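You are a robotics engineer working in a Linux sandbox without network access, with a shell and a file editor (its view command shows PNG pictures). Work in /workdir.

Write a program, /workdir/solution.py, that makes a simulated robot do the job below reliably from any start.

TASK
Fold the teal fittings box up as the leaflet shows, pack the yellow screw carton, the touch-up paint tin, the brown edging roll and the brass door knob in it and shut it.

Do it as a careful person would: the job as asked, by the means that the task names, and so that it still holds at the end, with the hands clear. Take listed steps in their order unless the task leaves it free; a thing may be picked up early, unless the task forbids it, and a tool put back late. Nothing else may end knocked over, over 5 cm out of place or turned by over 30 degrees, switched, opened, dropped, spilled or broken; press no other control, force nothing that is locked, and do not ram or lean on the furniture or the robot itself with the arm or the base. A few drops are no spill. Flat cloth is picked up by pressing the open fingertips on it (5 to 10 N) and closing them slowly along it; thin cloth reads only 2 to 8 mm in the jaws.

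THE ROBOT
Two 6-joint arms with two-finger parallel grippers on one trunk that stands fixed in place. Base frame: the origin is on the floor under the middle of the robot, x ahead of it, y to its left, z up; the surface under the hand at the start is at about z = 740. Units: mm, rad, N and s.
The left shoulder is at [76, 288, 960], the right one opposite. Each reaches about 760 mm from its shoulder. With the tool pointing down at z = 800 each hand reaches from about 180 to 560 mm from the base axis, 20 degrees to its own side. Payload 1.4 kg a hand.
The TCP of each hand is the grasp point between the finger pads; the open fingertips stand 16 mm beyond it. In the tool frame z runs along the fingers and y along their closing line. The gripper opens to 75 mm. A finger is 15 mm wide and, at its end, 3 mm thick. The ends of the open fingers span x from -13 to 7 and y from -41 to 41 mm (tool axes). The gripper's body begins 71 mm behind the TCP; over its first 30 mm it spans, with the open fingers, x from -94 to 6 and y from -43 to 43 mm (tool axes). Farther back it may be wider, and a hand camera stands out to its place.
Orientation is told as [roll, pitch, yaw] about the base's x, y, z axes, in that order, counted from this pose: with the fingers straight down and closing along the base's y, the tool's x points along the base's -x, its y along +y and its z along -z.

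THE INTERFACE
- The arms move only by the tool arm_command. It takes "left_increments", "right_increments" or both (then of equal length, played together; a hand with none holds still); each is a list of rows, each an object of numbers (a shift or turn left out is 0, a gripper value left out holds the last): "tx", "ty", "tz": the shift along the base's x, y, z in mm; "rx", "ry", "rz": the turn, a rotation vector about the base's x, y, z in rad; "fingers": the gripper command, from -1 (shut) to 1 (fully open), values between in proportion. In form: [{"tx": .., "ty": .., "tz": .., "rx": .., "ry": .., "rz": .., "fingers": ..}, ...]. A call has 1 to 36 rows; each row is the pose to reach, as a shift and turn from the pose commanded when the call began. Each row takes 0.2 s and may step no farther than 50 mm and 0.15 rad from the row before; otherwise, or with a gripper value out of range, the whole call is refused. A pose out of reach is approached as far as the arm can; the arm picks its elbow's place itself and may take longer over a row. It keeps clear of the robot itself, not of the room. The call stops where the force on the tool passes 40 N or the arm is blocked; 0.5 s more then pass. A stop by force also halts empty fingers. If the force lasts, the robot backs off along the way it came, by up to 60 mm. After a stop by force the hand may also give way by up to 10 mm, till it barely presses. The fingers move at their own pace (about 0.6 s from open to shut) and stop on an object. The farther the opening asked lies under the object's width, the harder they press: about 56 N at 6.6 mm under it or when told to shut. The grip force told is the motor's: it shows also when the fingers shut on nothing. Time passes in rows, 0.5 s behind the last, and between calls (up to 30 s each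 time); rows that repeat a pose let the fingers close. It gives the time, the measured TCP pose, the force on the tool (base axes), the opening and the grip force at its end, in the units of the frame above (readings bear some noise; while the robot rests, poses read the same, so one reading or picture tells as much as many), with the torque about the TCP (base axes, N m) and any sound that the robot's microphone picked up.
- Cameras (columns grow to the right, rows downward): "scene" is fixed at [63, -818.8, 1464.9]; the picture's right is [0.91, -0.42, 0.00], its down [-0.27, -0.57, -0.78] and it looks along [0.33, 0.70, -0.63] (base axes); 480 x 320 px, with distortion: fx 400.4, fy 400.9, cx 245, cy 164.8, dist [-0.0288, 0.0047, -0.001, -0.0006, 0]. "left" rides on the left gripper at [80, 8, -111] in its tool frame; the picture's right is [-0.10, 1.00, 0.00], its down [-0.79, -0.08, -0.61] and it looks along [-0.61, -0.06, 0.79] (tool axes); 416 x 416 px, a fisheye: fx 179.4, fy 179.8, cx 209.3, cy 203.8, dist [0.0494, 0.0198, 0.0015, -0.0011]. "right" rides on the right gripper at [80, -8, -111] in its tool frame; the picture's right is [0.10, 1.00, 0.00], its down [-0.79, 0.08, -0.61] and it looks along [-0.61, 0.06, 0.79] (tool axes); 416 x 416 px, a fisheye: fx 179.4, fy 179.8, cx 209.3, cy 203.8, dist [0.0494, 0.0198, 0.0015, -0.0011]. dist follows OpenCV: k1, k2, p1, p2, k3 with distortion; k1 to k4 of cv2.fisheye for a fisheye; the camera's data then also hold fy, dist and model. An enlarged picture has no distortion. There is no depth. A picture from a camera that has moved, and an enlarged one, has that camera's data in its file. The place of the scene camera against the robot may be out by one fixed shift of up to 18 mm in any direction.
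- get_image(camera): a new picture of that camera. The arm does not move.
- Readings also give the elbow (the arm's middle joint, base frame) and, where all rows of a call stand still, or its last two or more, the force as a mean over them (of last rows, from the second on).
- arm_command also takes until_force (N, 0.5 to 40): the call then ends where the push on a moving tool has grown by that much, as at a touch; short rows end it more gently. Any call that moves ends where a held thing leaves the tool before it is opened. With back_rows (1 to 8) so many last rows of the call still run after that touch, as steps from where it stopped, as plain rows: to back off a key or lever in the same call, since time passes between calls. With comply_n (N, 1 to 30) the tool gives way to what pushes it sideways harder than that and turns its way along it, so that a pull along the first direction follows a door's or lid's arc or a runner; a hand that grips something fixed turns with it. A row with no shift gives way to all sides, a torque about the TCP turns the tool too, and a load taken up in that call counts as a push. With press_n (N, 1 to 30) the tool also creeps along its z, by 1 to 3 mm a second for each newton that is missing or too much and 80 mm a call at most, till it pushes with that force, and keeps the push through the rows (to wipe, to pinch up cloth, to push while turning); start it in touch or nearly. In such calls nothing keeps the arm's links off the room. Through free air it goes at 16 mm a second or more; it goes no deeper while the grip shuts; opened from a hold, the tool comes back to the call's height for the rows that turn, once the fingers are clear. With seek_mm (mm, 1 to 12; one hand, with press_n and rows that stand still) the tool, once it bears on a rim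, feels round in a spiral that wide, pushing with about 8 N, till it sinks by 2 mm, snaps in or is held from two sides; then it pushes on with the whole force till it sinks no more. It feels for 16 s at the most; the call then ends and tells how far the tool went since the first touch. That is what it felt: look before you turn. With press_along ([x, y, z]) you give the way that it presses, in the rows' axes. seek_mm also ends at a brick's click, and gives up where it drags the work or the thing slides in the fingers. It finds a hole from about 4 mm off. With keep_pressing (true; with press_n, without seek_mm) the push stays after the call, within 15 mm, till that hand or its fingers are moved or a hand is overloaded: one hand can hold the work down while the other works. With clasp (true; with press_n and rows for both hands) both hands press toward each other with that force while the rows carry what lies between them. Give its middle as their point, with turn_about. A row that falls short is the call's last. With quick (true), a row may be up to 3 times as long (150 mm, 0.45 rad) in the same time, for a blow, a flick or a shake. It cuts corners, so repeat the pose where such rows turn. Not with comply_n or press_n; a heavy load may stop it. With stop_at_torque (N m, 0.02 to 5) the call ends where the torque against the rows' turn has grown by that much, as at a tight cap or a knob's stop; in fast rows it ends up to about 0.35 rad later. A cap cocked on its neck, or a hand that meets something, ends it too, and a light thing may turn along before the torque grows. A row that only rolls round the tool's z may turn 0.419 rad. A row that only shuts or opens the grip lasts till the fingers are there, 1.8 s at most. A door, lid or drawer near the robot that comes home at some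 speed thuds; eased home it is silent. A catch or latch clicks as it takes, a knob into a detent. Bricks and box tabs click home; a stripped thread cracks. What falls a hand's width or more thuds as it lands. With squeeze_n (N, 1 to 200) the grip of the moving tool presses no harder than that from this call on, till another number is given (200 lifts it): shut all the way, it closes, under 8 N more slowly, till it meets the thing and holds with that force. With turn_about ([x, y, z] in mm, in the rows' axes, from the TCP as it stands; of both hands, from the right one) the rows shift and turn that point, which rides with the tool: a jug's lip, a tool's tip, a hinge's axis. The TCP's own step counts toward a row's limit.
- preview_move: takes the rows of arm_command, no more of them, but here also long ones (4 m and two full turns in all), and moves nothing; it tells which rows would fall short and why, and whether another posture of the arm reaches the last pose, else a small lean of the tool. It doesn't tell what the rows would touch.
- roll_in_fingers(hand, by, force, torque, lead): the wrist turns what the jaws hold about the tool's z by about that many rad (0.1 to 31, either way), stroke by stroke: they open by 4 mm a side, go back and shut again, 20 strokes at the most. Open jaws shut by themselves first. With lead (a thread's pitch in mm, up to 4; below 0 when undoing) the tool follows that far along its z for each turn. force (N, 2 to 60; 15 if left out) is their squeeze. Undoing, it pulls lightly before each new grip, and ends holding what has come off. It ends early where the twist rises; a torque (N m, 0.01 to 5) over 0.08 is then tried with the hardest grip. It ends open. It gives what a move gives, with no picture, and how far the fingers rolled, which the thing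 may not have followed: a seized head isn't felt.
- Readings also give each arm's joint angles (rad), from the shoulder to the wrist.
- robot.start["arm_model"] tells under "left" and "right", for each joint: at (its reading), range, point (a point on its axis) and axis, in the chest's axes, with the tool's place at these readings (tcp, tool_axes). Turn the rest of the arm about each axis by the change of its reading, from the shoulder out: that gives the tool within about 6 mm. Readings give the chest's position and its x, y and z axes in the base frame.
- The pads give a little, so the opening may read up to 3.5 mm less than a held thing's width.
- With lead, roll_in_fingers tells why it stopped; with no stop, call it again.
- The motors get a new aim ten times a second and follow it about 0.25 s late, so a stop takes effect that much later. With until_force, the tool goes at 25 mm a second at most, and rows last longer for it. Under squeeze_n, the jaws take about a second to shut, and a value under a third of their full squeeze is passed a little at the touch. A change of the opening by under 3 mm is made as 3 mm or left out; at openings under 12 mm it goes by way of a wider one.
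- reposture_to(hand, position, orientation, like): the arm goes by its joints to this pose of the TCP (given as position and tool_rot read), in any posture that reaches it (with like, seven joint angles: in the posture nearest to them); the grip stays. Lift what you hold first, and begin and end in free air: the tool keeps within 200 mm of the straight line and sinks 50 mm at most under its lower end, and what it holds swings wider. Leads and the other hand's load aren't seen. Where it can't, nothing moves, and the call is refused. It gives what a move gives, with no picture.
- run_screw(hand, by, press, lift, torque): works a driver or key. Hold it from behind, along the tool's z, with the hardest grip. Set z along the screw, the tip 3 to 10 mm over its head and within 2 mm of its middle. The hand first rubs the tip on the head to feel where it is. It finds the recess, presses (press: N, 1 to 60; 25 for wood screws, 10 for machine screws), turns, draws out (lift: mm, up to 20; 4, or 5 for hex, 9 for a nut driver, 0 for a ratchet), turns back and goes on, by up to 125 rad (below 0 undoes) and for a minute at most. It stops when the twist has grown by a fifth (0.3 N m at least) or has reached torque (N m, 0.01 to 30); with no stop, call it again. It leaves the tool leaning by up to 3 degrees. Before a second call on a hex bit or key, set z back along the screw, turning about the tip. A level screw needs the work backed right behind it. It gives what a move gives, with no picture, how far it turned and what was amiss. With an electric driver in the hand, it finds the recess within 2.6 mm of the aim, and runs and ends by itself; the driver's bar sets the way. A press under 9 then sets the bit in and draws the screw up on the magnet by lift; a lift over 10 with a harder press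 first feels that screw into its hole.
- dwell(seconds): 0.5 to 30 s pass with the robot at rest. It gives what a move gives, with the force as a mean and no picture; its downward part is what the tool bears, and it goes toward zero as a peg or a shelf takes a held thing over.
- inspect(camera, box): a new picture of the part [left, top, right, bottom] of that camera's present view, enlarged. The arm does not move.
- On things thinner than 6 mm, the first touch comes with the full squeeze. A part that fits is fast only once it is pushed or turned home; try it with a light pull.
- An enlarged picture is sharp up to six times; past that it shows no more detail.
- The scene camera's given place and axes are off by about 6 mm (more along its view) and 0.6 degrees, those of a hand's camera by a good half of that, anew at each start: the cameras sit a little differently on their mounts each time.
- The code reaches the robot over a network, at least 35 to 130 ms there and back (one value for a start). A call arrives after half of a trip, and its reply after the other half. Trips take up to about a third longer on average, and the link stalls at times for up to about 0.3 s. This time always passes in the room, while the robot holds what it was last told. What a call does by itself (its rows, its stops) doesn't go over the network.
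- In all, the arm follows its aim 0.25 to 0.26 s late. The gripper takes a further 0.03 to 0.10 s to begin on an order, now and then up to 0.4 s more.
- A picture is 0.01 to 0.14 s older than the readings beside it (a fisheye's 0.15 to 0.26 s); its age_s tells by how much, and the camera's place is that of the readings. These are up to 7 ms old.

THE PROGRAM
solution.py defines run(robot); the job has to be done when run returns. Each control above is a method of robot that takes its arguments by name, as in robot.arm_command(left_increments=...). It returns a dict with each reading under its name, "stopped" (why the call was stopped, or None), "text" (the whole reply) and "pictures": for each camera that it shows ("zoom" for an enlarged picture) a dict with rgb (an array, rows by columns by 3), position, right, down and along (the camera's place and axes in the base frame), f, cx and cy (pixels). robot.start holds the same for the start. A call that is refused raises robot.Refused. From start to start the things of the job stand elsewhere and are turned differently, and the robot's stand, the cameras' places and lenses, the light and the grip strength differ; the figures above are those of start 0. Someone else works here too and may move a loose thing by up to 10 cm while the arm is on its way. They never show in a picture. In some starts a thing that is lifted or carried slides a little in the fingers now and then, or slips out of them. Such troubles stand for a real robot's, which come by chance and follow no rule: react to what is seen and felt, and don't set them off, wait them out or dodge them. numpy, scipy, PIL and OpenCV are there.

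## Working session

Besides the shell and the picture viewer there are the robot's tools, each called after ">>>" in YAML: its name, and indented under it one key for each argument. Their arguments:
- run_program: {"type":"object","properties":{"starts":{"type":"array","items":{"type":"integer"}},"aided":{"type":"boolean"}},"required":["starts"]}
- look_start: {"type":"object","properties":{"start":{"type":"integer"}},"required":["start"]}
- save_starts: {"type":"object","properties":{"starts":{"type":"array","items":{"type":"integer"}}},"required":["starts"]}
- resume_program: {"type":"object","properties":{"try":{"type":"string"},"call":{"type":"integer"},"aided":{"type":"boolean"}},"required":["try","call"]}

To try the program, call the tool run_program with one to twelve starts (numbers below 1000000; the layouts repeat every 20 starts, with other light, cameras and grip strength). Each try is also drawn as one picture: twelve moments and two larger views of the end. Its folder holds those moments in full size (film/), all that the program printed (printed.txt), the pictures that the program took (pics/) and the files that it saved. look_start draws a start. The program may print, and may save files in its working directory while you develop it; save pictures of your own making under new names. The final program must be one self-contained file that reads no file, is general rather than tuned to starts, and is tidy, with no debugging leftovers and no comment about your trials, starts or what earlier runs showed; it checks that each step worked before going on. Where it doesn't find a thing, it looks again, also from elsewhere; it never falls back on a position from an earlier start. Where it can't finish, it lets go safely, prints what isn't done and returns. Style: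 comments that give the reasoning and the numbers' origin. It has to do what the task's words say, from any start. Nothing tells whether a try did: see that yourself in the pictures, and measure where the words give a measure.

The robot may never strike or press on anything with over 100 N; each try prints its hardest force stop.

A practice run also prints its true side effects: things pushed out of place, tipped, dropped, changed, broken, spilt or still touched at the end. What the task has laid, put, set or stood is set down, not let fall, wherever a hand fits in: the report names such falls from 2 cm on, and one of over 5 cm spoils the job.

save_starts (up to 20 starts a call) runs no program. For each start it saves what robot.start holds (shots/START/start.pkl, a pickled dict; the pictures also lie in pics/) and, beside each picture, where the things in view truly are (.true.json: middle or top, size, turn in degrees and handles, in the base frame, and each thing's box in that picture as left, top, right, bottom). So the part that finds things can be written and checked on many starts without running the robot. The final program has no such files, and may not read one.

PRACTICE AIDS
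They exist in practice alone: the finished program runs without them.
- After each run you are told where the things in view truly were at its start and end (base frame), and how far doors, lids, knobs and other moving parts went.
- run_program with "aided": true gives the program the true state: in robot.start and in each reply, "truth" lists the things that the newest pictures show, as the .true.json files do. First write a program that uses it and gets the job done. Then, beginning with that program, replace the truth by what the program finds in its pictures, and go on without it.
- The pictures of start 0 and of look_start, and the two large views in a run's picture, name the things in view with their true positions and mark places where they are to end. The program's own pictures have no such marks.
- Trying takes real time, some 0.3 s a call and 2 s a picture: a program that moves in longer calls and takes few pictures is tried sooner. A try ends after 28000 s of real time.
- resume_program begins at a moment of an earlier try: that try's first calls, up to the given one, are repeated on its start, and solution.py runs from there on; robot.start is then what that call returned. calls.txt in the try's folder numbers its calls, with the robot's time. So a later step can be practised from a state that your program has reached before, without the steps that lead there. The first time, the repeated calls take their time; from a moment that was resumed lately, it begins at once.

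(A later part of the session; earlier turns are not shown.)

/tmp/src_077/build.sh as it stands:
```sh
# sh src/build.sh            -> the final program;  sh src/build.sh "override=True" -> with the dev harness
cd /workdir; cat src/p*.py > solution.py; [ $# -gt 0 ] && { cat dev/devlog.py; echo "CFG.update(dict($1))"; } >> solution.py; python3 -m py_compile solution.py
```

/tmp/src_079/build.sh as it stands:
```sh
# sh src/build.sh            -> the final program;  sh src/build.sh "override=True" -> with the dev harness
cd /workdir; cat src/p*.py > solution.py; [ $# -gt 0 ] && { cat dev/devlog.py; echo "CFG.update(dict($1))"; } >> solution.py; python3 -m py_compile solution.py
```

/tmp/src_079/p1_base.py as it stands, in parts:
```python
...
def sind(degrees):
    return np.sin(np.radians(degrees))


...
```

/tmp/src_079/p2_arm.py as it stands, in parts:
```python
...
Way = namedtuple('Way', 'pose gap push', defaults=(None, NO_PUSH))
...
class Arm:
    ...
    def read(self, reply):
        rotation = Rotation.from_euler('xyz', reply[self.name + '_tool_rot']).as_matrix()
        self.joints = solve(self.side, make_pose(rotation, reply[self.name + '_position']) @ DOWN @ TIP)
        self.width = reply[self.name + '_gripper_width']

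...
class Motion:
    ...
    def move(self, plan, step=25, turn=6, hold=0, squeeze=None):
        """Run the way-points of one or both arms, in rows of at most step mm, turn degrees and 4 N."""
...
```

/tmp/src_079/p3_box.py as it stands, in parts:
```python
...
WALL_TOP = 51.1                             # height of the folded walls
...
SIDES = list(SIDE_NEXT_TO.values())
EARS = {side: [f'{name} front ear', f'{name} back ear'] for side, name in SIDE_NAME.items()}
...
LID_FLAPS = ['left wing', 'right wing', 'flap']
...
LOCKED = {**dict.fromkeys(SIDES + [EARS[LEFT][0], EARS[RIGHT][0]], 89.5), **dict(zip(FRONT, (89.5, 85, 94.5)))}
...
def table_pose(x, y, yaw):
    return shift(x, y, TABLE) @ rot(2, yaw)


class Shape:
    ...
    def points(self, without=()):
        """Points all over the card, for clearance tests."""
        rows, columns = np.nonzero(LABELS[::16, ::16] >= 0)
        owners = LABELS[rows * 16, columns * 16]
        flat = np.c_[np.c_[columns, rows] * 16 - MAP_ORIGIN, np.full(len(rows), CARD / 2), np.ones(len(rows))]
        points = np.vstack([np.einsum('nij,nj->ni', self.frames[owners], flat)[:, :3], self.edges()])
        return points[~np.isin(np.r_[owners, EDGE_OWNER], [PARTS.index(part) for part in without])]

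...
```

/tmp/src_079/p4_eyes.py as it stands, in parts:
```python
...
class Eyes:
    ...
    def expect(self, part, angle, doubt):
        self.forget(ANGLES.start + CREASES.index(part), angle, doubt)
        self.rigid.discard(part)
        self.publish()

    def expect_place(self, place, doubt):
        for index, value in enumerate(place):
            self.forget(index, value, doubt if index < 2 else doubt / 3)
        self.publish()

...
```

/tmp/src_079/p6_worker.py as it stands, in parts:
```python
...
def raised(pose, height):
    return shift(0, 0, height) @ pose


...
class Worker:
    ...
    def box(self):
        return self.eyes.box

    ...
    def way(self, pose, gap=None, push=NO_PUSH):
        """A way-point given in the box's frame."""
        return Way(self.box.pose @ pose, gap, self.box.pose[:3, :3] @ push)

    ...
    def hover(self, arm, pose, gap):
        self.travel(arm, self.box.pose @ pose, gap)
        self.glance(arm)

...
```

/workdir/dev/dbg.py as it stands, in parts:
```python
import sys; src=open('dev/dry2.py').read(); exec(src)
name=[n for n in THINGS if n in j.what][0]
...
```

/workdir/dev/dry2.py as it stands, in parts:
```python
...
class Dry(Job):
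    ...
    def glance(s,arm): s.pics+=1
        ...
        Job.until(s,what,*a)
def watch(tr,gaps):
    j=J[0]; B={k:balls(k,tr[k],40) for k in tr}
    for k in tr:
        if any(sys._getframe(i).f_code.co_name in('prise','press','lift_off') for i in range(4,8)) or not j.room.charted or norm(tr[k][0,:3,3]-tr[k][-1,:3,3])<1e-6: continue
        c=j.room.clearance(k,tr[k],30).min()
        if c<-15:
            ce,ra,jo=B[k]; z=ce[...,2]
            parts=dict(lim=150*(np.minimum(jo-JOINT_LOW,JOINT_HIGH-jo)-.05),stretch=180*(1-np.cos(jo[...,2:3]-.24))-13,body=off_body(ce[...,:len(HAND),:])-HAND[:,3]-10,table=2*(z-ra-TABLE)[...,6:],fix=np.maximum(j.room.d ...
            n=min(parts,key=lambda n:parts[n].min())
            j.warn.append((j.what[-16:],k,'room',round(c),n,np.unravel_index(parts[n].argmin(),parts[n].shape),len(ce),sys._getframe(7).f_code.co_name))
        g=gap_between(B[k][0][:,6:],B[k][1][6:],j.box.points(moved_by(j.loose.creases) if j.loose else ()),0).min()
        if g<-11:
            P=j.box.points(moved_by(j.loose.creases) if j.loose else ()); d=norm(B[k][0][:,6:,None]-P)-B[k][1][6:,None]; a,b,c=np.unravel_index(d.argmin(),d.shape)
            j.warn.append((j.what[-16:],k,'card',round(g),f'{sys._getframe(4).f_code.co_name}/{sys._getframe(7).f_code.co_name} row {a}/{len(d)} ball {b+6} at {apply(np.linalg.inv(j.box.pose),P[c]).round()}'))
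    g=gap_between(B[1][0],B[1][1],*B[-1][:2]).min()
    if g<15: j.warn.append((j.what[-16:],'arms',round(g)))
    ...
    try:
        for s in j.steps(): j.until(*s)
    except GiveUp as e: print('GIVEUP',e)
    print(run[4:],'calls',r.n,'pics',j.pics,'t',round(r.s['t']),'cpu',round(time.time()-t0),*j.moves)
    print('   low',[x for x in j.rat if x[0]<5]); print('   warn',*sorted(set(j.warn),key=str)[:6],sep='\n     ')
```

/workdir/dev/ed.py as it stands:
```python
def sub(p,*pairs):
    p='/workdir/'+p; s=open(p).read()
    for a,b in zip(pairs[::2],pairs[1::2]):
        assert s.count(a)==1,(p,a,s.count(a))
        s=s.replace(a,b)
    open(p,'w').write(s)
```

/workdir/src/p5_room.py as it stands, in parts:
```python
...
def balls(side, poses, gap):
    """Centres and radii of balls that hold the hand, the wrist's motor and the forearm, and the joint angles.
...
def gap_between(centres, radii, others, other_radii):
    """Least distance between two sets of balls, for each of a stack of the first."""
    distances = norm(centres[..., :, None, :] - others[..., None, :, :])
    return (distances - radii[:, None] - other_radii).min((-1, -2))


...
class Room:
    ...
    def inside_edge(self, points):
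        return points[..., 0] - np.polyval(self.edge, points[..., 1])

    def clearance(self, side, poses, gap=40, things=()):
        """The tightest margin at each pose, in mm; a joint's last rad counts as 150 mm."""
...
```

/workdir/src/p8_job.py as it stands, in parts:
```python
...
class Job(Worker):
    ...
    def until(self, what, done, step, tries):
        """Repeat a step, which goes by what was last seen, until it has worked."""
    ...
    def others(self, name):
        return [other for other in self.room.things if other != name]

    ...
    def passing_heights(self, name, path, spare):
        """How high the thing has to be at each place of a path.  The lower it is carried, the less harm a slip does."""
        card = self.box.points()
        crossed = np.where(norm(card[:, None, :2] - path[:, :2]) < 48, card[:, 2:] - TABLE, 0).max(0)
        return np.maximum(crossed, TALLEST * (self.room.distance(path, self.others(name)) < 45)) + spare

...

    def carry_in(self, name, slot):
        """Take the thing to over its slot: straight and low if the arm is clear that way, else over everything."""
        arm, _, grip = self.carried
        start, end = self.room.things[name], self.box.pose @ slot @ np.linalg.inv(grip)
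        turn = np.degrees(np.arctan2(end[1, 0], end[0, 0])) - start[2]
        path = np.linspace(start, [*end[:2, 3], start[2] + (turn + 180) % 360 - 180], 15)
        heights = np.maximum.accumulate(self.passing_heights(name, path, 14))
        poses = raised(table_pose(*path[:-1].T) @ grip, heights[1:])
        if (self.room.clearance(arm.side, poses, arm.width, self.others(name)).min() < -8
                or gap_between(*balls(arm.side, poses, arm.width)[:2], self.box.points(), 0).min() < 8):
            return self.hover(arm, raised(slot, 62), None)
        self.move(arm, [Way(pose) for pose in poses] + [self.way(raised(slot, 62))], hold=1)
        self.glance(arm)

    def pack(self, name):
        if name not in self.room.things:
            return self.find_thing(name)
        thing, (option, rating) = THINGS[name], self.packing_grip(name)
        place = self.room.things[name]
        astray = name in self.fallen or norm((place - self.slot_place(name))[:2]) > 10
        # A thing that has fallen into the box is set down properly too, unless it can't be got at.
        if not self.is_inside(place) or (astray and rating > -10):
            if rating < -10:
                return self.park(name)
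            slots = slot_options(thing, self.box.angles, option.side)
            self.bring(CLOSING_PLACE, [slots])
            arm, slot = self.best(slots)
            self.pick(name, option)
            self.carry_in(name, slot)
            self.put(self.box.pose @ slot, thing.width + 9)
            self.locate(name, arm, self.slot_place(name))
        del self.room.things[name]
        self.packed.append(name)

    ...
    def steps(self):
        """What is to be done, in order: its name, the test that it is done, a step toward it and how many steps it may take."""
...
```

```bash
cd /workdir && pkill -f dry3.py; cat > /tmp/e1.py <<'EOF'
exec(open('dev/ed.py').read())
s=open('src/p8_job.py').read()
a=s.index("    def carry_in(self"); b=s.index("    def pack(self")
s=s[:a]+'''    def carry_in(self, name, slot):
        """Take the thing to over its slot: low and round the lid if the arm is clear that way, else over everything."""
        arm, _, grip = self.carried
        start, end = self.room.things[name], self.box.pose @ slot @ np.linalg.inv(grip)
        turn = np.degrees(np.arctan2(end[1, 0], end[0, 0])) - start[2]
        straight = np.linspace(start, [*end[:2, 3], start[2] + (turn + 180) % 360 - 180], 15)
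        for bow in (0, 30, 60, 90):
            path = straight - np.outer(sind(np.linspace(0, 180, 15)), [bow, 0, 0])
            heights = np.maximum.accumulate(self.passing_heights(name, path, 14))
            poses = raised(table_pose(*path[:-1].T) @ grip, heights[1:])
            if (heights[-1] < WALL_TOP + 20 and self.room.inside_edge(path).min() > 10
                    and self.room.clearance(arm.side, poses, arm.width, self.others(name)).min() > -8
                    and gap_between(*balls(arm.side, poses, arm.width)[:2], self.box.points(), 0).min() > 12):
                self.move(arm, [Way(pose) for pose in poses] + [self.way(raised(slot, 62))], hold=1)
                return self.glance(arm)
        self.hover(arm, raised(slot, 62), None)

'''+s[b:]
open('src/p8_job.py','w').write(s)
EOF
python3 /tmp/e1.py && cat > /tmp/dry3.py <<'EOF'
src=open('dev/dry2.py').read()
src=src.replace("def watch(tr,gaps):","""_ci=Job.carry_in
def carry_in(s,name,slot):
    arm,_,grip=s.carried
    start, end = s.room.things[name], s.box.pose @ slot @ np.linalg.inv(grip)
    turn = np.degrees(np.arctan2(end[1, 0], end[0, 0])) - start[2]
    straight = np.linspace(start, [*end[:2, 3], start[2] + (turn + 180) % 360 - 180], 15); out=[]
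    for bow in (0,30,60,90):
        path = straight - np.outer(sind(np.linspace(0, 180, 15)), [bow, 0, 0])
        heights = np.maximum.accumulate(s.passing_heights(name, path, 14))
        poses = raised(table_pose(*path[:-1].T) @ grip, heights[1:])
        out.append('%d:h%d e%d r%d c%d'%(bow,heights[-1],s.room.inside_edge(path).min(),s.room.clearance(arm.side, poses, arm.width, s.others(name)).min(),gap_between(*balls(arm.side, poses, arm.width)[:2], s.box.points(), 0).min()))
    print('  ',name[:8],start.round()[:2],*out,sep=' | ')
    _ci(s,name,slot)
Job.carry_in=carry_in
def watch(tr,gaps):""").replace("print('   low'","if 0: print('   low'")
src=src.replace("        for s in j.steps(): j.until(*s)","""        for s in j.steps():
            if 'folding' in s[0] or 'locking' in s[0]:
                j.locked=True
                for p in SIDES+EARS[1]+EARS[-1]+LID_FLAPS: j.eyes.expect(p,87,1)
                for p,a in LOCKED.items(): j.eyes.expect(p,a,0.3)
                j.eyes.expect_place(np.array([335,-120,45.]),1)
            elif 'shutting' not in s[0]: j.until(*s)""")
exec(src)
EOF
(python3 /tmp/dry3.py 0 2 3 7 8 > /tmp/d_a.txt 2>&1 &) ; python3 /tmp/dry3.py 12 14 15 16 17 > /tmp/d_b.txt 2>&1; sleep 15; cat /tmp/d_a.txt /tmp/d_b.txt | cut -c1-150
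```

```text
   | screw ca | [340. 400.] | 0:h63 e196 r28 c23 | 30:h63 e183 r9 c22 | 60:h63 e154 r-17 c22 | 90:h63 e125 r-31 c24
   | paint ti | [440. 400.] | 0:h64 e192 r79 c22 | 30:h64 e192 r47 c22 | 60:h64 e175 r15 c22 | 90:h64 e148 r-13 c22
   | edging r | [ 500. -400.] | 0:h63 e289 r20 c22 | 30:h63 e282 r20 c23 | 60:h64 e256 r20 c24 | 90:h64 e227 r20 c22
   | door kno | [ 340. -400.] | 0:h64 e188 r28 c22 | 30:h64 e180 r12 c22 | 60:h64 e153 r-15 c23 | 90:h64 e124 r-31 c23
start0 calls 75 pics 28 t 169 cpu 7 raising the [385, 20, 38]
   | screw ca | [360. 400.] | 0:h63 e231 r45 c22 | 30:h63 e210 r22 c22 | 60:h63 e180 r-5 c22 | 90:h63 e150 r-31 c24
   | paint ti | [480. 400.] | 0:h100 e207 r103 c9 | 30:h64 e207 r68 c22 | 60:h64 e200 r33 c23 | 90:h64 e177 r4 c22
   | edging r | [ 340. -420.] | 0:h64 e203 r31 c23 | 30:h64 e203 r25 c23 | 60:h64 e185 r1 c22 | 90:h64 e158 r-25 c23
   | door kno | [ 460. -400.] | 0:h64 e257 r16 c23 | 30:h64 e253 r16 c23 | 60:h64 e227 r16 c22 | 90:h64 e198 r16 c23
start2 calls 75 pics 28 t 172 cpu 7 raising the [385, 20, 38]
   | screw ca | [480. 400.] | 0:h119 e142 r49 c0 | 30:h86 e142 r36 c20 | 60:h63 e120 r25 c22 | 90:h63 e93 r21 c22
   | paint ti | [360. 400.] | 0:h64 e100 r34 c22 | 30:h64 e76 r5 c22 | 60:h64 e46 r-23 c22 | 90:h64 e16 r-31 c23
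   | edging r | [ 483. -381.] | 0:h63 e198 r28 c22 | 30:h64 e190 r28 c23 | 60:h64 e162 r28 c23 | 90:h64 e133 r28 c23
   | door kno | [ 329. -444.] | 0:h64 e99 r39 c22 | 30:h64 e91 r32 c23 | 60:h64 e63 r6 c24 | 90:h64 e34 r-23 c22
start3 calls 61 pics 24 t 139 cpu 6 raising the [385, 20, 38]
   | screw ca | [360. 400.] | 0:h63 e228 r45 c22 | 30:h63 e208 r22 c22 | 60:h63 e179 r-5 c22 | 90:h63 e149 r-31 c24
   | paint ti | [520. 400.] | 0:h123 e207 r121 c7 | 30:h81 e207 r88 c10 | 60:h64 e206 r58 c22 | 90:h64 e188 r21 c22
   | edging r | [ 440. -400.] | 0:h63 e304 r28 c23 | 30:h64 e276 r40 c23 | 60:h64 e246 r40 c22 | 90:h64 e216 r31 c23
   | door kno | [ 340. -460.] | 0:h64 e208 r55 c22 | 30:h64 e199 r26 c23 | 60:h64 e171 r-2 c23 | 90:h64 e141 r-31 c22
start7 calls 75 pics 28 t 170 cpu 7 raising the [385, 20, 38]
   | screw ca | [520. 480.] | 0:h123 e150 r22 c30 | 30:h100 e150 r22 c36 | 60:h63 e143 r22 c22 | 90:h63 e120 r22 c22
   | paint ti | [477. 367.] | 0:h104 e107 r107 c6 | 30:h64 e107 r74 c21 | 60:h64 e100 r42 c22 | 90:h64 e76 r8 c22
   | edging r | [ 380. -400.] | 0:h64 e143 r54 c23 | 30:h64 e137 r53 c23 | 60:h64 e111 r27 c23 | 90:h64 e82 r-1 c22
   | door kno | [ 500. -400.] | 0:h64 e158 r110 c23 | 30:h64 e158 r94 c22 | 60:h64 e141 r64 c22 | 90:h64 e114 r35 c23
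start8 calls 68 pics 26 t 156 cpu 7 raising the [385, 20, 38]
   | screw ca | [440. 400.] | 0:h104 e94 r50 c15 | 30:h63 e87 r50 c22 | 60:h63 e60 r38 c22 | 90:h63 e31 r8 c22
   | paint ti | [556. 369.] | 0:h131 e51 r86 c29 | 30:h131 e51 r86 c24 | 60:h64 e51 r73 c5 | 90:h64 e41 r51 c15
   | edging r | [ 500. -400.] | 0:h63 e148 r53 c22 | 30:h63 e143 r42 c23 | 60:h64 e117 r29 c24 | 90:h64 e88 r25 c22
   | door kno | [ 380. -400.] | 0:h64 e92 r63 c22 | 30:h64 e67 r37 c22 | 60:h64 e37 r7 c23 | 90:h64 e7 r-21 c23
start12 calls 68 pics 26 t 150 cpu 7 raising the [385, 20, 38]
   | screw ca | [526. 363.] | 0:h131 e98 r68 c11 | 30:h116 e98 r68 c2 | 60:h63 e90 r67 c14 | 90:h63 e66 r55 c22
   | paint ti | [360. 400.] | 0:h64 e56 r34 c22 | 30:h64 e33 r5 c22 | 60:h64 e3 r-23 c22 | 90:h64 e-26 r-31 c23
   | edging r | [ 520. -400.] | 0:h63 e154 r52 c22 | 30:h63 e154 r39 c23 | 60:h64 e133 r27 c23 | 90:h64 e106 r25 c22
   | door kno | [ 400. -400.] | 0:h64 e109 r77 c22 | 30:h64 e87 r48 c22 | 60:h64 e57 r18 c23 | 90:h64 e27 r-11 c24
start14 calls 68 pics 26 t 153 cpu 7 raising the [385, 20, 38]
   | screw ca | [340. 400.] | 0:h63 e145 r28 c23 | 30:h63 e135 r9 c22 | 60:h63 e107 r-17 c22 | 90:h63 e78 r-31 c24
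   | paint ti | [520. 400.] | 0:h123 e151 r121 c7 | 30:h81 e151 r88 c10 | 60:h64 e150 r58 c22 | 90:h64 e131 r21 c22
   | edging r | [ 280. -448.] | 0:h64 e102 r24 c24 | 30:h64 e102 r24 c22 | 60:h64 e96 r10 c23 | 90:h64 e73 r-15 c24
   | door kno | [ 464. -455.] | 0:h64 e204 r56 c25 | 30:h64 e203 r56 c23 | 60:h64 e179 r53 c23 | 90:h64 e151 r24 c24
start15 calls 61 pics 24 t 143 cpu 6 raising the [385, 20, 38]
   | screw ca | [440. 400.] | 0:h104 e198 r45 c15 | 30:h63 e191 r45 c22 | 60:h63 e164 r38 c22 | 90:h63 e135 r8 c22
   | paint ti | [340. 461.] | 0:h64 e155 r21 c22 | 30:h64 e125 r0 c22 | 60:h64 e95 r-28 c23 | 90:h64 e65 r-31 c26
   | edging r | [ 360. -400.] | 0:h64 e176 r47 c23 | 30:h64 e173 r39 c22 | 60:h64 e149 r14 c23 | 90:h64 e121 r-13 c22
   | door kno | [ 500. -400.] | 0:h64 e206 r68 c23 | 30:h64 e206 r68 c22 | 60:h64 e191 r64 c22 | 90:h64 e164 r35 c23
start16 calls 68 pics 26 t 152 cpu 7 raising the [385, 20, 38]
   | screw ca | [340. 400.] | 0:h63 e204 r28 c23 | 30:h63 e192 r9 c22 | 60:h63 e163 r-17 c22 | 90:h63 e134 r-31 c24
   | paint ti | [460. 400.] | 0:h86 e203 r93 c17 | 30:h64 e203 r57 c22 | 60:h64 e190 r24 c22 | 90:h64 e165 r-4 c22
   | edging r | [ 480. -361.] | 0:h63 e300 r0 c22 | 30:h64 e289 r0 c23 | 60:h64 e260 r0 c22 | 90:h64 e231 r0 c22
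   | door kno | [ 360. -400.] | 0:h64 e224 r47 c23 | 30:h64 e207 r25 c22 | 60:h64 e178 r-3 c23 | 90:h64 e149 r-31 c23
start17 calls 68 pics 26 t 156 cpu 7 raising the [385, 20, 38]
```

```bash
cd /workdir && sed -i 's/path\[:, :2\]) < 48, card/path[:, :2]) < 52, card/' src/p8_job.py && cat src/p3_box.py src/p4_eyes.py
```

```text
# ---------------------------------------------------------------- the box

CARD = 3.0
WALL_TOP = 51.1                             # height of the folded walls

# The flat blank as measured: u runs from the middle of the base toward the lid, v to the left.
# A panel hangs on its parent by a crease through a point, and points away from it in a direction.
Panel = namedtuple('Panel', 'parent hinge length outline')


def make_panel(parent, crease, direction, length, outline):
    hinge = shift(*crease, CARD / 2) @ rot(2, direction - 90)   # x along the crease, y outward
    return Panel(parent, hinge, length, np.array(outline, float))


def both_halves(half):
    return half + [(u, -v) for u, v in reversed(half)]


PANELS = {
    'base': make_panel(None, (0, 0), 0, 0, both_halves([(-76.5, 96.5), (76.5, 96.5)])),
    'front wall': make_panel('base', (-76.5, 0), 180, 48.1, both_halves([(-124.6, 98), (-76.5, 98)])),
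    'wall top': make_panel('front wall', (-124.6, 0), 180, 6.6, both_halves([(-131.2, 95), (-124.6, 95)])),
    'inner wall': make_panel('wall top', (-131.2, 0), 180, 47.5, both_halves(
        [(-178.7, 37), (-181.3, 38), (-181.3, 70), (-178.7, 71), (-178.7, 91.2), (-131.2, 93.5)])),
    'back wall': make_panel('base', (76.5, 0), 0, 48.1, both_halves([(76.5, 98), (124.6, 98)])),
    'lid': make_panel('back wall', (124.6, 0), 0, 143.4, both_halves([(124.6, 92), (268, 92)])),
    'flap': make_panel('lid', (268, 0), 0, 38, both_halves([(268, 88), (306, 76)])),
}
for _side, _name in SIDE_NAME.items():
    for _part, _parent, _crease, _direction, _length, _outline in (
            ('side', 'base', (0, 96.5), 90, 48, [(-73.2, 96.5), (-73.2, 144.6), (73.2, 144.6), (73.2, 96.5)]),
            ('front ear', _name + ' side', (-73.2, 122), 180, 60,
             [(-73.2, 99.5), (-133.9, 99.5), (-133.9, 133), (-116, 142.8), (-73.2, 142.8)]),
            ('back ear', _name + ' side', (73.2, 122), 0, 54,
             [(73.2, 99.5), (127.2, 100), (127.2, 132.5), (108, 142.8), (73.2, 142.8)]),
            ('wing', 'lid', (205, 92), 90, 40,
             [(130, 92), (132.3, 99.5), (140.4, 111.5), (155.3, 123.4), (173, 131.7), (244, 132.3), (259.5, 92)])):
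        PANELS[f'{_name} {_part}'] = make_panel(_parent, (_crease[0], _crease[1] * _side), _direction * _side,
                                                _length, np.array(_outline) * [1, _side])
PARTS = list(PANELS)
CREASES = PARTS[1:]
SIDE_NEXT_TO = {LEFT: 'left side', RIGHT: 'right side'}
SIDES = list(SIDE_NEXT_TO.values())
EARS = {side: [f'{name} front ear', f'{name} back ear'] for side, name in SIDE_NAME.items()}
FRONT = ['front wall', 'wall top', 'inner wall']
LID_FLAPS = ['left wing', 'right wing', 'flap']
BACK = ['back wall', 'lid']
FLAT = dict.fromkeys(CREASES, 0)
LOCKED = {**dict.fromkeys(SIDES + [EARS[LEFT][0], EARS[RIGHT][0]], 89.5), **dict(zip(FRONT, (89.5, 85, 94.5)))}


def lineage(part):
    """The part and the panels that it hangs on, down to the base."""
    return [part] + lineage(PANELS[part].parent) if part else []


def moved_by(creases):
    return [part for part in PARTS if set(creases) & set(lineage(part))]


def sample_blank():
    """A map of the panels at 1 mm, and points along their edges: place, outward normal, panel, cut or crease."""
    labels = np.full((320, 520), -1, np.int16)
    for i, panel in enumerate(PANELS.values()):
        cv2.fillPoly(labels, [np.round((panel.outline + MAP_ORIGIN) * 8).astype(np.int32)], i, shift=3)
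    places, normals, owners, cut = [], [], [], []
    for i, (part, panel) in enumerate(PANELS.items()):
        hinges = [p.hinge for name, p in PANELS.items() if p.parent and part in (name, p.parent)]
        for a, b in zip(panel.outline, np.roll(panel.outline, -1, 0)):
            length = norm(b - a)
            normal = unit(b - a) @ [[0, 1], [-1, 0]]
            if cv2.pointPolygonTest(panel.outline.astype(np.float32), ((a + b) / 2 + normal / 2).tolist(), False) > 0:
                normal = -normal
            folded = any(abs((np.array([a, b]) - h[:2, 3]) @ h[:2, 1]).max() < 0.1 for h in hinges)
            for along in sweep(3, length - 3, 8) if length > 9 else ():
                places.append([*(a + (b - a) * along / length), CARD / 2])
                normals.append([*normal, 0])
                owners.append(i)
                cut.append(not folded)
    return labels, np.array(places), np.array(normals), np.array(owners), np.array(cut)


MAP_ORIGIN = np.array([200, 160])
LABELS, EDGE_PLACE, EDGE_NORMAL, EDGE_OWNER, EDGE_CUT = sample_blank()
# CARRIES[i, j]: crease j moves panel i.
CARRIES = np.array([[crease in lineage(part) for crease in CREASES] for part in PARTS])


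def panel_frame(part, angles):
    """Takes a panel's points on the flat blank to their place in the box's frame."""
    panel = PANELS[part]
    if not panel.parent:
        return np.eye(4)
    return panel_frame(panel.parent, angles) @ panel.hinge @ rot(0, angles[part]) @ np.linalg.inv(panel.hinge)


def crease_frame(part, angles):
    """On the part's crease: x along it, y where the part would lie flat, z its parent's inner face."""
    return panel_frame(PANELS[part].parent, angles) @ PANELS[part].hinge


def table_pose(x, y, yaw):
    return shift(x, y, TABLE) @ rot(2, yaw)


class Shape:
    """The box at one place (x, y, yaw) with its creases at given angles."""

    def __init__(self, place, angles):
        self.place, self.angles = np.array(place), dict(angles)
        self.pose = table_pose(*place)
        self.frames = np.array([self.pose @ panel_frame(part, self.angles) for part in PARTS])

    def edges(self):
        frames = self.frames[EDGE_OWNER]
        return np.einsum('nij,nj->ni', frames[:, :3, :3], EDGE_PLACE) + frames[:, :3, 3]

    def points(self, without=()):
        """Points all over the card, for clearance tests."""
        rows, columns = np.nonzero(LABELS[::16, ::16] >= 0)
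        owners = LABELS[rows * 16, columns * 16]
        flat = np.c_[np.c_[columns, rows] * 16 - MAP_ORIGIN, np.full(len(rows), CARD / 2), np.ones(len(rows))]
        points = np.vstack([np.einsum('nij,nj->ni', self.frames[owners], flat)[:, :3], self.edges()])
        return points[~np.isin(np.r_[owners, EDGE_OWNER], [PARTS.index(part) for part in without])]

    def depth(self, eye, rays, parts=PARTS):
        """How many of its own lengths each ray runs before it meets the card (inf if never)."""
        nearest = np.full(len(rays), np.inf)
        for i in map(PARTS.index, parts):
            frame = self.frames[i]
            start, way = (eye - frame[:3, 3]) @ frame[:3, :3], rays @ frame[:3, :3]
            run = (CARD / 2 - start[2]) / np.where(abs(way[:, 2]) > 1e-9, way[:, 2], 1e-9)
            column, row = (np.clip(start[k] + run * way[:, k] + MAP_ORIGIN[k] + 0.5, 0, LABELS.shape[1 - k] - 1)
                           .astype(int) for k in (0, 1))
            nearest = np.where((run > 0) & (LABELS[row, column] == i), np.minimum(nearest, run), nearest)
        return nearest


# ---------------------------------------------------------------- seeing

# The filter's state: the box's place, its creases, then per arm 21 joint errors and
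# the camera's mount (shift, turn), and last the scene camera's mount.
PLACE, ANGLES = slice(0, 3), slice(3, 3 + len(CREASES))
ERRORS = {LEFT: slice(17, 38), RIGHT: slice(38, 59)}
MOUNT = {LEFT: slice(59, 65), RIGHT: slice(65, 71), None: slice(71, 77)}
LEFTOVER = 0.003                            # rad a joint that no model of the arm explains
ARM_GUESS = [0] * 6 + [-0.002, -0.001, -0.001, -0.0015, 0, -0.0005] + [0.002, 0.0075, 0.007] + [0] * 6
ARM_DOUBT = [0.04] * 6 + [0.002] * 6 + [0.002, 0.004, 0.005] + [LEFTOVER] * 6
WOOD = np.array([130, 103, 85])             # the table's colour in neutral light
# Warmth is red against green and blue: the card reads about -0.3, wood 0.14 and the grey robot 0.
TEAL_BELOW, WOOD_ABOVE = -0.17, 0.07
FINGER_CORNER = (5, 39.6, 0)                # of the open fingers, as the hand's camera sees them


def warmth_of(rgb):
    red, rest = rgb[..., 0], rgb[..., 1:].mean(-1)
    return (red - rest) / (red + rest + 30)


def white_balance(picture):
    """Gains that undo a camera's colour cast; most of what is warm in a picture is the table."""
    rgb = cv2.blur(np.asarray(picture['rgb'], np.float32), (5, 5))
    wood = rgb[(warmth_of(rgb) > 0.06) & (rgb[..., 0] > 70)]
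    return (WOOD / np.median(wood, 0) if len(wood) > 1000 else np.ones(3)).astype(np.float32)


class View:
    """A picture, with what is needed to correct its camera's pose."""

    def __init__(self, picture, gains, arm=None):
        self.side = arm and arm.side
        self.rgb = np.asarray(picture['rgb'], np.float32) * gains
        self.teal = self.rgb[..., 1:].mean(-1) - self.rgb[..., 0]
        self.warmth = warmth_of(cv2.GaussianBlur(self.rgb, (0, 0), 0.7))
        self.focal = np.array([picture['f'], picture.get('fy', picture['f'])])
        self.middle = np.array([picture['cx'], picture['cy']]) - 0.5     # pixel 0 has its middle at 0.5
        self.lens = picture['dist'] if picture.get('model') == 'fisheye' else None
        axes = Rotation.from_matrix(np.c_[picture['right'], picture['down'], picture['along']]).as_matrix()
        self.given = self.pose = make_pose(axes, picture['position'])
        if arm:
            self.joints, self.terms = arm.joints, arm.error_terms(arm.joints)
            self.on_tip = np.linalg.inv(chain(arm.side, arm.joints)[0]) @ self.given

    def correct(self, state):
        mount = state[MOUNT[self.side]]
        pose = self.given
        if self.side:
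            tip, self.pivots, self.axes = chain(self.side, self.joints + self.terms @ state[ERRORS[self.side]])
            pose = tip @ self.on_tip
        self.pose = pose @ make_pose(Rotation.from_rotvec(mount[3:]).as_matrix(), mount[:3])
        self.eye = self.pose[:3, 3]

    def bend(self, angle):
        return angle * np.polyval([*self.lens[::-1], 1], angle ** 2)

    def project(self, points, pose=None):
        pose = self.pose if pose is None else pose
        local = (points - pose[:3, 3]) @ pose[:3, :3]
        if self.lens is None:
            scale = 1 / np.maximum(local[..., 2], 1e-3)
        else:
            off_axis = norm(local[..., :2]) + 1e-9
            scale = self.bend(np.minimum(np.arctan2(off_axis, local[..., 2]), 1.6)) / off_axis
        return self.middle + self.focal * local[..., :2] * scale[..., None]

    def sample(self, image, points, pose=None):
        pixels = self.project(points, pose)
        return map_coordinates(image, [pixels[..., 1], pixels[..., 0]], order=1)

    def in_sight(self, points):
        """Within the lens's circle, and not behind the hand's own gripper."""
        x, y = np.moveaxis((self.project(points) - self.middle) / self.focal, -1, 0)
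        return (np.hypot(x, y) < 1.12) & ((y < -0.15) | (abs(x) > 0.75) | ((y < 0.3) & (abs(x) < 0.17)))

    def verdicts(self):
        """Rays through every third pixel that shows card (+1) or wood (-1)."""
        verdict = card_or_wood(self.warmth[::3, ::3])
        rows, columns = np.nonzero(verdict)
        flat = (np.c_[columns, rows] * 3 - self.middle) / self.focal
        if self.lens is not None:
            angles = np.linspace(0, 1.5, 60)
            flat = unit(flat) * np.tan(np.interp(norm(flat), self.bend(angles), angles))[:, None]
        return np.c_[flat, np.ones(len(flat))] @ self.pose[:3, :3].T, verdict[rows, columns]

    def camera_slopes(self, points, across):
        """How far each point seems to move along its direction, per unit of each state that moves the camera."""
        slopes = np.zeros((len(points), MOUNT[None].stop))
        slopes[:, MOUNT[self.side]] = -np.c_[across @ self.pose[:3, :3],
                                             np.cross(points - self.eye, across) @ self.pose[:3, :3]]
        if self.side:
            slopes[:, ERRORS[self.side]] = -turn_slopes(points, across, self.pivots, self.axes) @ self.terms
        return slopes

    def expect_edges(self, shape):
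        """The edges that should show: outlines against the table, and cut edges against more card."""
        frames = shape.frames[EDGE_OWNER, :3, :3]
        outward, face = np.einsum('nij,nj->ni', frames, EDGE_NORMAL), frames[:, :, 2]
        points = shape.edges()
        rays = points - self.eye
        pixel = norm(rays) / self.focal[0]
        across = unit(np.cross(rays, np.cross(outward, face)))
        cut_width = CARD * -(unit(rays) * outward).sum(1) * EDGE_CUT
        margin = across * np.maximum(2.5 * pixel, 3)[:, None]
        in_front, before, behind = (shape.depth(self.eye, rays + k * margin) for k in (0, -1, 1))
        visible = in_front > 1 - 6 / norm(rays)
        outline = visible & (np.isfinite(before) != np.isfinite(behind))
        line = visible & np.isfinite(before + behind) & (cut_width > np.maximum(0.8 * pixel, 1.5))
        across[np.isfinite(behind)] *= -1
        # A cut edge is tan like the table, so an outline just beside one, as on a wall seen edge-on, is no use.
        apart = (unit(rays[visible & (cut_width > 0)]) - unit(rays[outline, None])) * norm(rays[outline])[:, None, None]
        aside = abs(np.einsum('nmk,nk->nm', apart, across[outline]))
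        outline[outline] = ~((aside > 1.5) & (aside < 14) & (norm(apart) < np.hypot(aside, 4))).any(1)
        # The tan core of a cut edge shows from 0.4 mm above the card's middle; else the near face bounds the teal.
        points = points - face * (np.sign((rays * face).sum(1)) * np.where(cut_width > 0, 0.4 * outline, CARD / 2))[:, None]
        keep = outline | line
        return points[keep], across[keep], pixel[keep], line[keep], EDGE_OWNER[keep]

    def find_edges(self, shape, covariance, reach, ignored=()):
        """Slopes, offsets (mm) and their doubts for the edges found within reach (mm) of where they should be."""
        points, across, pixel, line, owner = self.expect_edges(shape)
        slopes = self.camera_slopes(points, across)
        hinges = np.array([shape.frames[PARTS.index(part)] @ PANELS[part].hinge for part in CREASES])
        slopes[:, :2] = across[:, :2]
        slopes[:, 2:3] = np.radians(turn_slopes(points, across, shape.pose[None, :3, 3], shape.pose[None, :3, 2]))
        slopes[:, ANGLES] = np.radians(turn_slopes(points, across, hinges[:, :3, 3], hinges[:, :3, 0])) * CARRIES[owner]
        limit = np.minimum(reach, 3 * np.sqrt(((slopes @ covariance) * slopes).sum(1))) / pixel + 1.5
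        steps = np.arange(-np.ceil(limit.max(initial=1)) - 3, np.ceil(limit.max(initial=1)) + 3.1, 0.5)
        tracks = points[:, None] + across[:, None] * (pixel[:, None] * steps)[..., None]
        teal, warmth = self.sample(self.teal, tracks), self.sample(self.warmth, tracks)
        card_before, card_behind = warmth[:, :-12] < TEAL_BELOW, warmth[:, 12:] < TEAL_BELOW
        outline_score = (teal[:, 4:-8] - teal[:, 8:-4]) * (card_before & (warmth[:, 12:] > WOOD_ABOVE))
        line_score = (np.minimum(warmth[:, 6:-6] - warmth[:, :-12], warmth[:, 6:-6] - warmth[:, 12:]) * 200
                      * (card_before & card_behind))
        score = np.where(line[:, None], line_score, outline_score)
        score = score * (score > 12) * np.clip(1 - (steps[6:-6] / limit[:, None]) ** 4, 0, 1)
        best, index = score.argmax(1), np.arange(len(score))
        window = best[:, None] + np.arange(1, 12)
        fall, rise = teal[index[:, None], window], warmth[index[:, None], window]
        high, low = fall[:, :2].mean(1), fall[:, -2:].mean(1)
        rise = np.maximum(rise - rise[:, [0, -1]].max(1)[:, None], 0) + 1e-6
        fine = np.where(line, rise @ np.arange(-5, 6) / rise.sum(1),
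                        np.clip((fall.mean(1) - low) / np.maximum(high - low, 1), 0, 1) * 11 - 5.5) / 2
        found = (score[index, best] > 0) & ~np.isin(owner, [PARTS.index(part) for part in ignored])
        return slopes[found], ((steps[best + 6] + fine) * pixel)[found], np.hypot(0.8 * pixel, 1.0)[found]

    def outline_tally(self, shape):
        """How many points of the outline the picture bears out, and how many it belies."""
        points, across, pixel, line, _ = self.expect_edges(shape)
        margin = across * (2.5 * pixel + 2)[:, None]
        inside, outside = (card_or_wood(self.sample(self.warmth, (points + k * margin)[~line])) for k in (-1, 1))
        return np.array([(inside - outside == 2).sum(), ((inside < 0) | (outside > 0)).sum()])


def card_or_wood(warmth):
    return (warmth < TEAL_BELOW).astype(np.float32) - (warmth > WOOD_ABOVE)


def turn_slopes(points, across, pivots, axes):
    """How far points move along their directions per rad of turn about each axis."""
    return np.einsum('njk,jk->nj', np.cross(points[:, None] - pivots, across[:, None]), axes)


def ground(xs, ys, height):
    return np.stack(np.broadcast_arrays(xs[None], ys[:, None], TABLE + height), -1)


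CELL = 4                                    # mm, of all maps of the table
MAP_X, MAP_Y = np.arange(100, 900, CELL), np.arange(-700, 700, CELL)


# Creases that may be anywhere, and sets of angles to try for them.
Loose = namedtuple('Loose', 'creases choices')
NONE_LOOSE = Loose([], [()])


class Eyes:
    """The Kalman filter."""

    def __init__(self, arms):
        self.arms = arms
        self.rigid = set(LID_FLAPS)         # creases that nothing is going to move
        self.state = np.array([400, 0, 0] + [0] * len(CREASES) + ARM_GUESS * 2 + [0] * 18, float)
        self.covariance = np.diag(np.square([30, 30, 5] + [0.2] * len(CREASES) + ARM_DOUBT * 2
                                            + ([3] * 3 + [0.005] * 3) * 2 + [12] * 3 + [0.01] * 3))
        self.publish()

    def publish(self):
        self.box = Shape(self.state[PLACE], zip(CREASES, self.state[ANGLES]))
        for side, arm in self.arms.items():
            arm.errors = self.state[ERRORS[side]].copy()

    def forget(self, index, value, doubt):
        self.covariance[index, :] = self.covariance[:, index] = 0
        self.state[index], self.covariance[index, index] = value, doubt ** 2

    def expect(self, part, angle, doubt):
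        self.forget(ANGLES.start + CREASES.index(part), angle, doubt)
        self.rigid.discard(part)
        self.publish()

    def expect_place(self, place, doubt):
        for index, value in enumerate(place):
            self.forget(index, value, doubt if index < 2 else doubt / 3)
        self.publish()

    def admit(self, views):
        """A hand in a new pose has new leftover errors."""
        for view in views:
            if view.side:
                for index in range(ERRORS[view.side].stop - 6, ERRORS[view.side].stop):
                    self.forget(index, 0, LEFTOVER)
        self.aim(views)

    def aim(self, views):
        self.publish()
        for view in views:
            view.correct(self.state)

    def fit(self, views, reaches=(25, 12, 6, 3), ignored=()):
        """The filter's update, iterated while the search for edges narrows and outliers lose weight."""
        prior, prior_weight = self.state.copy(), np.linalg.inv(self.covariance)
        for reach in reaches:
            slopes, offsets, doubts = map(np.concatenate, zip(
                *[view.find_edges(self.box, self.covariance, reach, ignored) for view in views]))
            step = np.zeros(len(prior))
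            for _ in range(6):
                weights = 1 / (1 + ((offsets - slopes @ step) / np.maximum(doubts, reach / 4)) ** 2) / doubts ** 2
                weight = prior_weight + slopes.T @ (slopes * weights[:, None])
                step = np.linalg.solve(weight, slopes.T @ (weights * offsets) - prior_weight @ (self.state - prior))
            self.state += step
            self.aim(views)
        self.covariance = np.linalg.inv(weight)

    def guesses(self, loose, most=1000):
        """The parts that stay, those that hang on the loose creases, and the box for some choices of their angles."""
        moving = moved_by(loose.creases)
        return [part for part in PARTS if part not in moving], moving, [
            Shape(self.box.place, {**self.box.angles, **dict(zip(loose.creases, np.atleast_1d(angles)))})
            for angles in loose.choices[::1 + len(loose.choices) // most]]

    def scan(self, views, loose):
        """Of the choices for the loose creases, take the one whose outline covers most card and least wood."""
        fixed, moving, shapes = self.guesses(loose)
        # Where the outlines tell nothing, the expected angles win: a degree counts as 3 mm^2.
        scores = -3 * norm([[shape.angles[part] - self.box.angles[part] for part in loose.creases] for shape in shapes])
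        for view in views:
            rays, verdicts = view.verdicts()
            free = np.isinf(self.box.depth(view.eye, rays, fixed))
            rays, verdicts = rays[free], verdicts[free]
            area = (3 * norm(self.box.pose[:3, 3] - view.eye) / view.focal[0]) ** 2
            scores += [min(area, 25) * verdicts[np.isfinite(shape.depth(view.eye, rays, moving))].sum() for shape in shapes]
        for part in loose.creases:
            self.expect(part, shapes[scores.argmax()].angles[part], 5)

    def search(self, views, turns, loose=NONE_LOOSE):
        """Slide and turn the outline over the whole table, as each camera sees it; loose parts may hide its border."""
        x, y, yaw = self.box.place
        fixed, moving, shapes = self.guesses(loose, 12)
        around = np.arange(-90, 91) * CELL
        patch = ground(x + around, y + around, CARD).reshape(-1, 3)
        scores = np.zeros((len(turns), len(MAP_Y), len(MAP_X)))
        for view in views:
            seen = card_or_wood(view.sample(view.warmth, ground(MAP_X, MAP_Y, CARD)))
            inside = np.isfinite(self.box.depth(view.eye, patch - view.eye, fixed)).reshape(181, 181)
            hidden = np.isfinite([shape.depth(view.eye, patch - view.eye, moving) for shape in shapes])
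            border = cv2.dilate(inside.astype(np.uint8), np.ones((13, 13))) & ~hidden.any(0).reshape(181, 181)
            pattern = np.where(inside, 1, -border.astype(np.float32))
            for score, turn in zip(scores, turns):
                turned = cv2.warpAffine(pattern, cv2.getRotationMatrix2D((90, 90), -float(turn), 1), (181, 181))
                score += cv2.filter2D(seen, -1, turned, borderType=cv2.BORDER_CONSTANT)
        turn, row, column = np.unravel_index(scores.argmax(), scores.shape)
        return MAP_X[column], MAP_Y[row], yaw + turns[turn]

    def track(self, views, slack, loose=NONE_LOOSE):
        """Follow the box, which may have slid by some slack (mm); loose creases may be at any of their choices."""
        self.admit(views)
        before = self.state.copy(), self.covariance.copy()
        self.covariance[ANGLES, ANGLES] += np.diag([(slack / 6) ** 2 * (part not in self.rigid) for part in CREASES])
        if loose.creases:
            self.expect_place(self.box.place, slack)
            self.fit(views, ignored=moved_by(loose.creases))
            self.scan(views, loose)
        self.expect_place(self.box.place, slack)
        self.fit(views)
        if self.agrees(views):
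            return True
        self.state, self.covariance = before
        self.aim(views)
        return False

    def agrees(self, views):
        borne_out, belied = sum(view.outline_tally(self.box) for view in views)
        return borne_out >= 15 and belied < 0.12 * borne_out

    def fit_mount(self, views):
        """The open fingertips stand in every picture of a hand and show how its camera really sits."""
        view, offsets = views[0], np.arange(-12, 12, 0.25)
        for sign in (1, -1):
            corner = np.array(FINGER_CORNER) * [1, sign, 1]
            right = unit(np.cross(view.on_tip[:3, 1], corner - view.on_tip[:3, 3]))
            down = unit(np.cross(corner - view.on_tip[:3, 3], right))
            patch = corner + offsets[None, :, None] * right + offsets[:, None, None] * down
            # Only the finger is dark in all the pictures.
            light = np.percentile([v.sample(v.rgb.sum(-1), patch, v.on_tip) for v in views], 70, axis=0)
            dark = light < (np.percentile(light[-30:], 10) + np.median(light[:15])) / 2
            top = np.argmax(dark.sum(1) >= 6)
            if not 0 < top < 80:
                continue
            seen = np.array([offsets[np.nonzero(dark[top:top + 10])[1]].mean(), offsets[top]])
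            across, arm = np.array([right, down]), corner - view.on_tip[:3, 3]
            slopes = np.zeros((2, len(self.state)))
            slopes[:, MOUNT[view.side]] = -np.c_[across @ view.on_tip[:3, :3], np.cross(arm, across) @ view.on_tip[:3, :3]]
            gain = self.covariance @ slopes.T @ np.linalg.inv(slopes @ self.covariance @ slopes.T + 0.4 ** 2 * np.eye(2))
            self.state += gain @ (seen - slopes @ self.state)
            self.covariance -= gain @ slopes @ self.covariance
        self.publish()
```

```bash
cd /workdir && sed -n 136,214p src/p7_moves.py; sed -n 278,311p src/p7_moves.py; grep -n "def working_on_back" -A26 src/p8_job.py; sh src/build.sh; python3 -m pyflakes solution.py 2>&1 | head; awk 'length>125' solution.py | wc -l; awk 'length>120' solution.py | wc -l
```

```text
def curl_entry(angles, flip, tilt):
    """From afar, with the fingers on either side of the lifted edge, and with the lower finger touching it."""
    edge = apply(TIPPED @ panel_frame('inner wall', angles), [-178.7, -20, CARD / 2])
    pose = make_pose(curl_grip(CURL_START, flip, tilt)[:3, :3], edge)
    slope = CURL_START.sum()
    inward, upward = np.array([cosd(slope), 0, -sind(slope)]), np.array([sind(slope), 0, cosd(slope)])
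    return [shift(*depth * inward + rise * upward) @ pose for depth, rise in ((-25, 4), (22, 4), (22, CURL_GAP / 2 - 2))]


def curl_options(angles):
    card, choices = card_points(angles, FRONT), []
    for flip, tilt in itertools.product(FLIPS, (0, 10, 20, 30)):
        poses = [*curl_entry(angles, flip, tilt), *curl_grip([CURL_START, CURL_TOP], flip, tilt),
                 backed(curl_grip(CURL_END, flip, tilt), 30)]
        choices += options([RIGHT], poses, CURL_GAP, card, tilt / 5, (flip, tilt))
    return choices


# How the three creases share a growing turn when the inner wall is pushed from outside.
ROLL = np.array([(60, 12, 21), (86, 19, 30), (90, 26, 43), (90, 30, 55)])
ROLLING_V, ROLLING_TILT = -66, 20
OVERLAP = 14                                # the finger does not slide on card, so it keeps the leverage that it starts with
PINCH_HEIGHT = 24
BASE_PRESS = shift(35, 25, CARD) @ pointing(-30, 8, -24)
WALL_PRESS = shift(-70.5, 68, 54) @ pointing(-10, -2, -14)     # the tips' long side lies across the wall


def rolling_way(numbers):
    """One finger pushes the inner wall up and over, first by its edge, then by its face; the other comes to lie outside."""
    wall, total = panel_frame('inner wall', front_angles(numbers)), sum(numbers)
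    edge, to_crease, inward = apply(wall, [-178.7, ROLLING_V, CARD / 2]), wall[:3, 0], wall[:3, 2]
    hand = pointing(90, ROLLING_TILT, -np.interp(total, [60, 170], [20, 0]))
    along_fingers, toward_lid = hand[:3, 2], -hand[:3, 1]
    finger = edge + (OVERLAP * along_fingers - 4 * toward_lid if total < 80 else OVERLAP * to_crease - 3.5 * inward)
    gap = min(np.interp(total, [150, 175], [0, 50]), max(finger[0] + 76.5 + 13, 0))
    return shift(*finger - toward_lid * gap / 2) @ hand, gap, inward * np.interp(total, [16, 130, 170], [0.8, 2.5, 5])


def rolling_ways(angles):
    if angles['wall top'] + angles['inner wall'] > 85:
        return [hooking_way(angle) for angle in sweep(angles['front wall'], 90, 8)]
    start = np.minimum([angles[part] for part in FRONT], ROLL[-2])
    stations = np.vstack([start, np.maximum(ROLL, start)])
    return [rolling_way(numbers) for a, b in zip(stations, stations[1:])
            for numbers in np.linspace(a, b, int((b - a).sum() / 8) + 1, endpoint=False)] + [rolling_way(ROLL[-1])]


def hooking_way(angle):
    """Once the inner wall is bent right over, the outer finger swings the front wall up by its top corner."""
    hand = pointing(90, ROLLING_TILT, -np.interp(angle, [65, 90], [30, 8]))
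    corner = apply(panel_frame('front wall', {'front wall': angle}), [-124.6, ROLLING_V, 0])
    return shift(*corner + 10 * hand[:3, 2] - 20 * hand[:3, 1]) @ hand, 40, 3.5 * np.array([sind(angle), 0, cosd(angle)])


def straddle(height, gap):
    """The fingers on either side of both walls; the outer one stays off the front wall till they close."""
    outer = np.interp(gap, [24, 37, 47], [-1.5, -8, -12])
    return shift(-76.5 + outer + gap / 2, ROLLING_V, height) @ pointing(90, ROLLING_TILT)


def straddling_gap(height):
    """Any wider, the inner wall would swing back up; any narrower, the fingers would stick on the walls."""
    return np.interp(height, [24, 44], [37, 47])


# The angles of the back wall and the lid when held in the fold and when let go.
BACK_TOP, BACK_END = np.array([(75, 0), (35, 0)])


def back_start(angles):
    return np.array([angles[part] for part in BACK])


def back_grip(angles, numbers, flip, tilt):
    """The left wing is the handle.  It is held a little beyond its own angle, so that the pull does not open it."""
    return face_grip('left wing', {**angles, **dict(zip(BACK, np.transpose(numbers)))}, angles['left wing'] + 10,
                     20, flip, tilt)



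LID_PRESS = lid_push(180, FLAT)


def flap_push(u, z):
    return shift(u, FLAP_V, z) @ pointing(90, 0, -35)


# Bending the lid takes more force than the table's friction holds.
BACKSTOP = shift(0, 40, 0) @ flap_push(-81, 35)


def one_option(side, poses, gap=0):
    return [Option(side, np.array(poses), gap, AMPLE, 0, None)]


# Where the box (x, y, yaw) leaves the arms most room on a clear table, for each part of the work.
SIDES_PLACE, FRONT_PLACE, LID_PLACE, CLOSING_PLACE = (380, 0, 0), (430, 30, 38), (290, -120, 45), (385, -10, 45)
EARS_PLACE = {LEFT: (415, 0, 13), RIGHT: (415, 0, -13)}
PLACE_STEPS = np.array(list(itertools.product(np.arange(-30, 91, 15), np.arange(-90, 121, 30), np.arange(-30, 31, 7.5))))


def locking_needs():
    rolling = [rolling_way(numbers)[0] for numbers in (CURL_END, *ROLL[1::2])] + [straddle(PINCH_HEIGHT, 10)]
    return [one_option(RIGHT, rolling, 30), one_option(LEFT, [BASE_PRESS, WALL_PRESS, raised(WALL_PRESS, 40)])]


def shutting_needs(angles):
    start = angles['back wall'] + angles['lid']
    return [one_option(LEFT, [lid_push(total, angles) for total in np.linspace(start, 180, 6)]),
            one_option(RIGHT, [BACKSTOP, flap_push(-95, 76), flap_push(-60, 62)])]


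379:    def working_on_back(self, lid_angles):
380-        self.loose = Loose(BACK, list(itertools.product(range(0, 91, 9), lid_angles)))
381-
382-    def raise_back(self):
383-        for side, (_, ear) in EARS.items():
384-            if self.box.angles[ear] < KNOCKED_BELOW:
385-                self.fold_ear(ear, side)
386-        self.bring(CLOSING_PLACE, [back_options(self.box.angles)], holder=RIGHT)
387-        holder = self.hold_for(back_options(self.box.angles))
388-        arm, choice = self.best(back_options(self.box.angles), holder.aim())
389-
390-        def grip(numbers):
391-            return back_grip(self.box.angles, numbers, *choice)
392-
393-        self.hover(arm, backed(grip(back_start(self.box.angles)), 40), 30)
394-        start = back_start(self.box.angles)
395-        self.move(arm, self.way(grip(start)), step=12)
396-        self.working_on_back(range(0, 41, 10))
397-        self.crease(arm, grip, start, BACK_TOP, BACK_END, HOLD_SECONDS)
398-        for part, angle in zip(BACK, (25, 7)):
399-            self.eyes.expect(part, angle, 5)
400-        self.look()
401-
402-    def ready_lid(self):
403-        """Put right what would keep the lid from swinging shut."""
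404-        wall, lid = back_start(self.box.angles)
405-        # A lid that is bent more than its wall gives way first, and its wings run into the ears.
python3.13: No module named pyflakes
7
25
```

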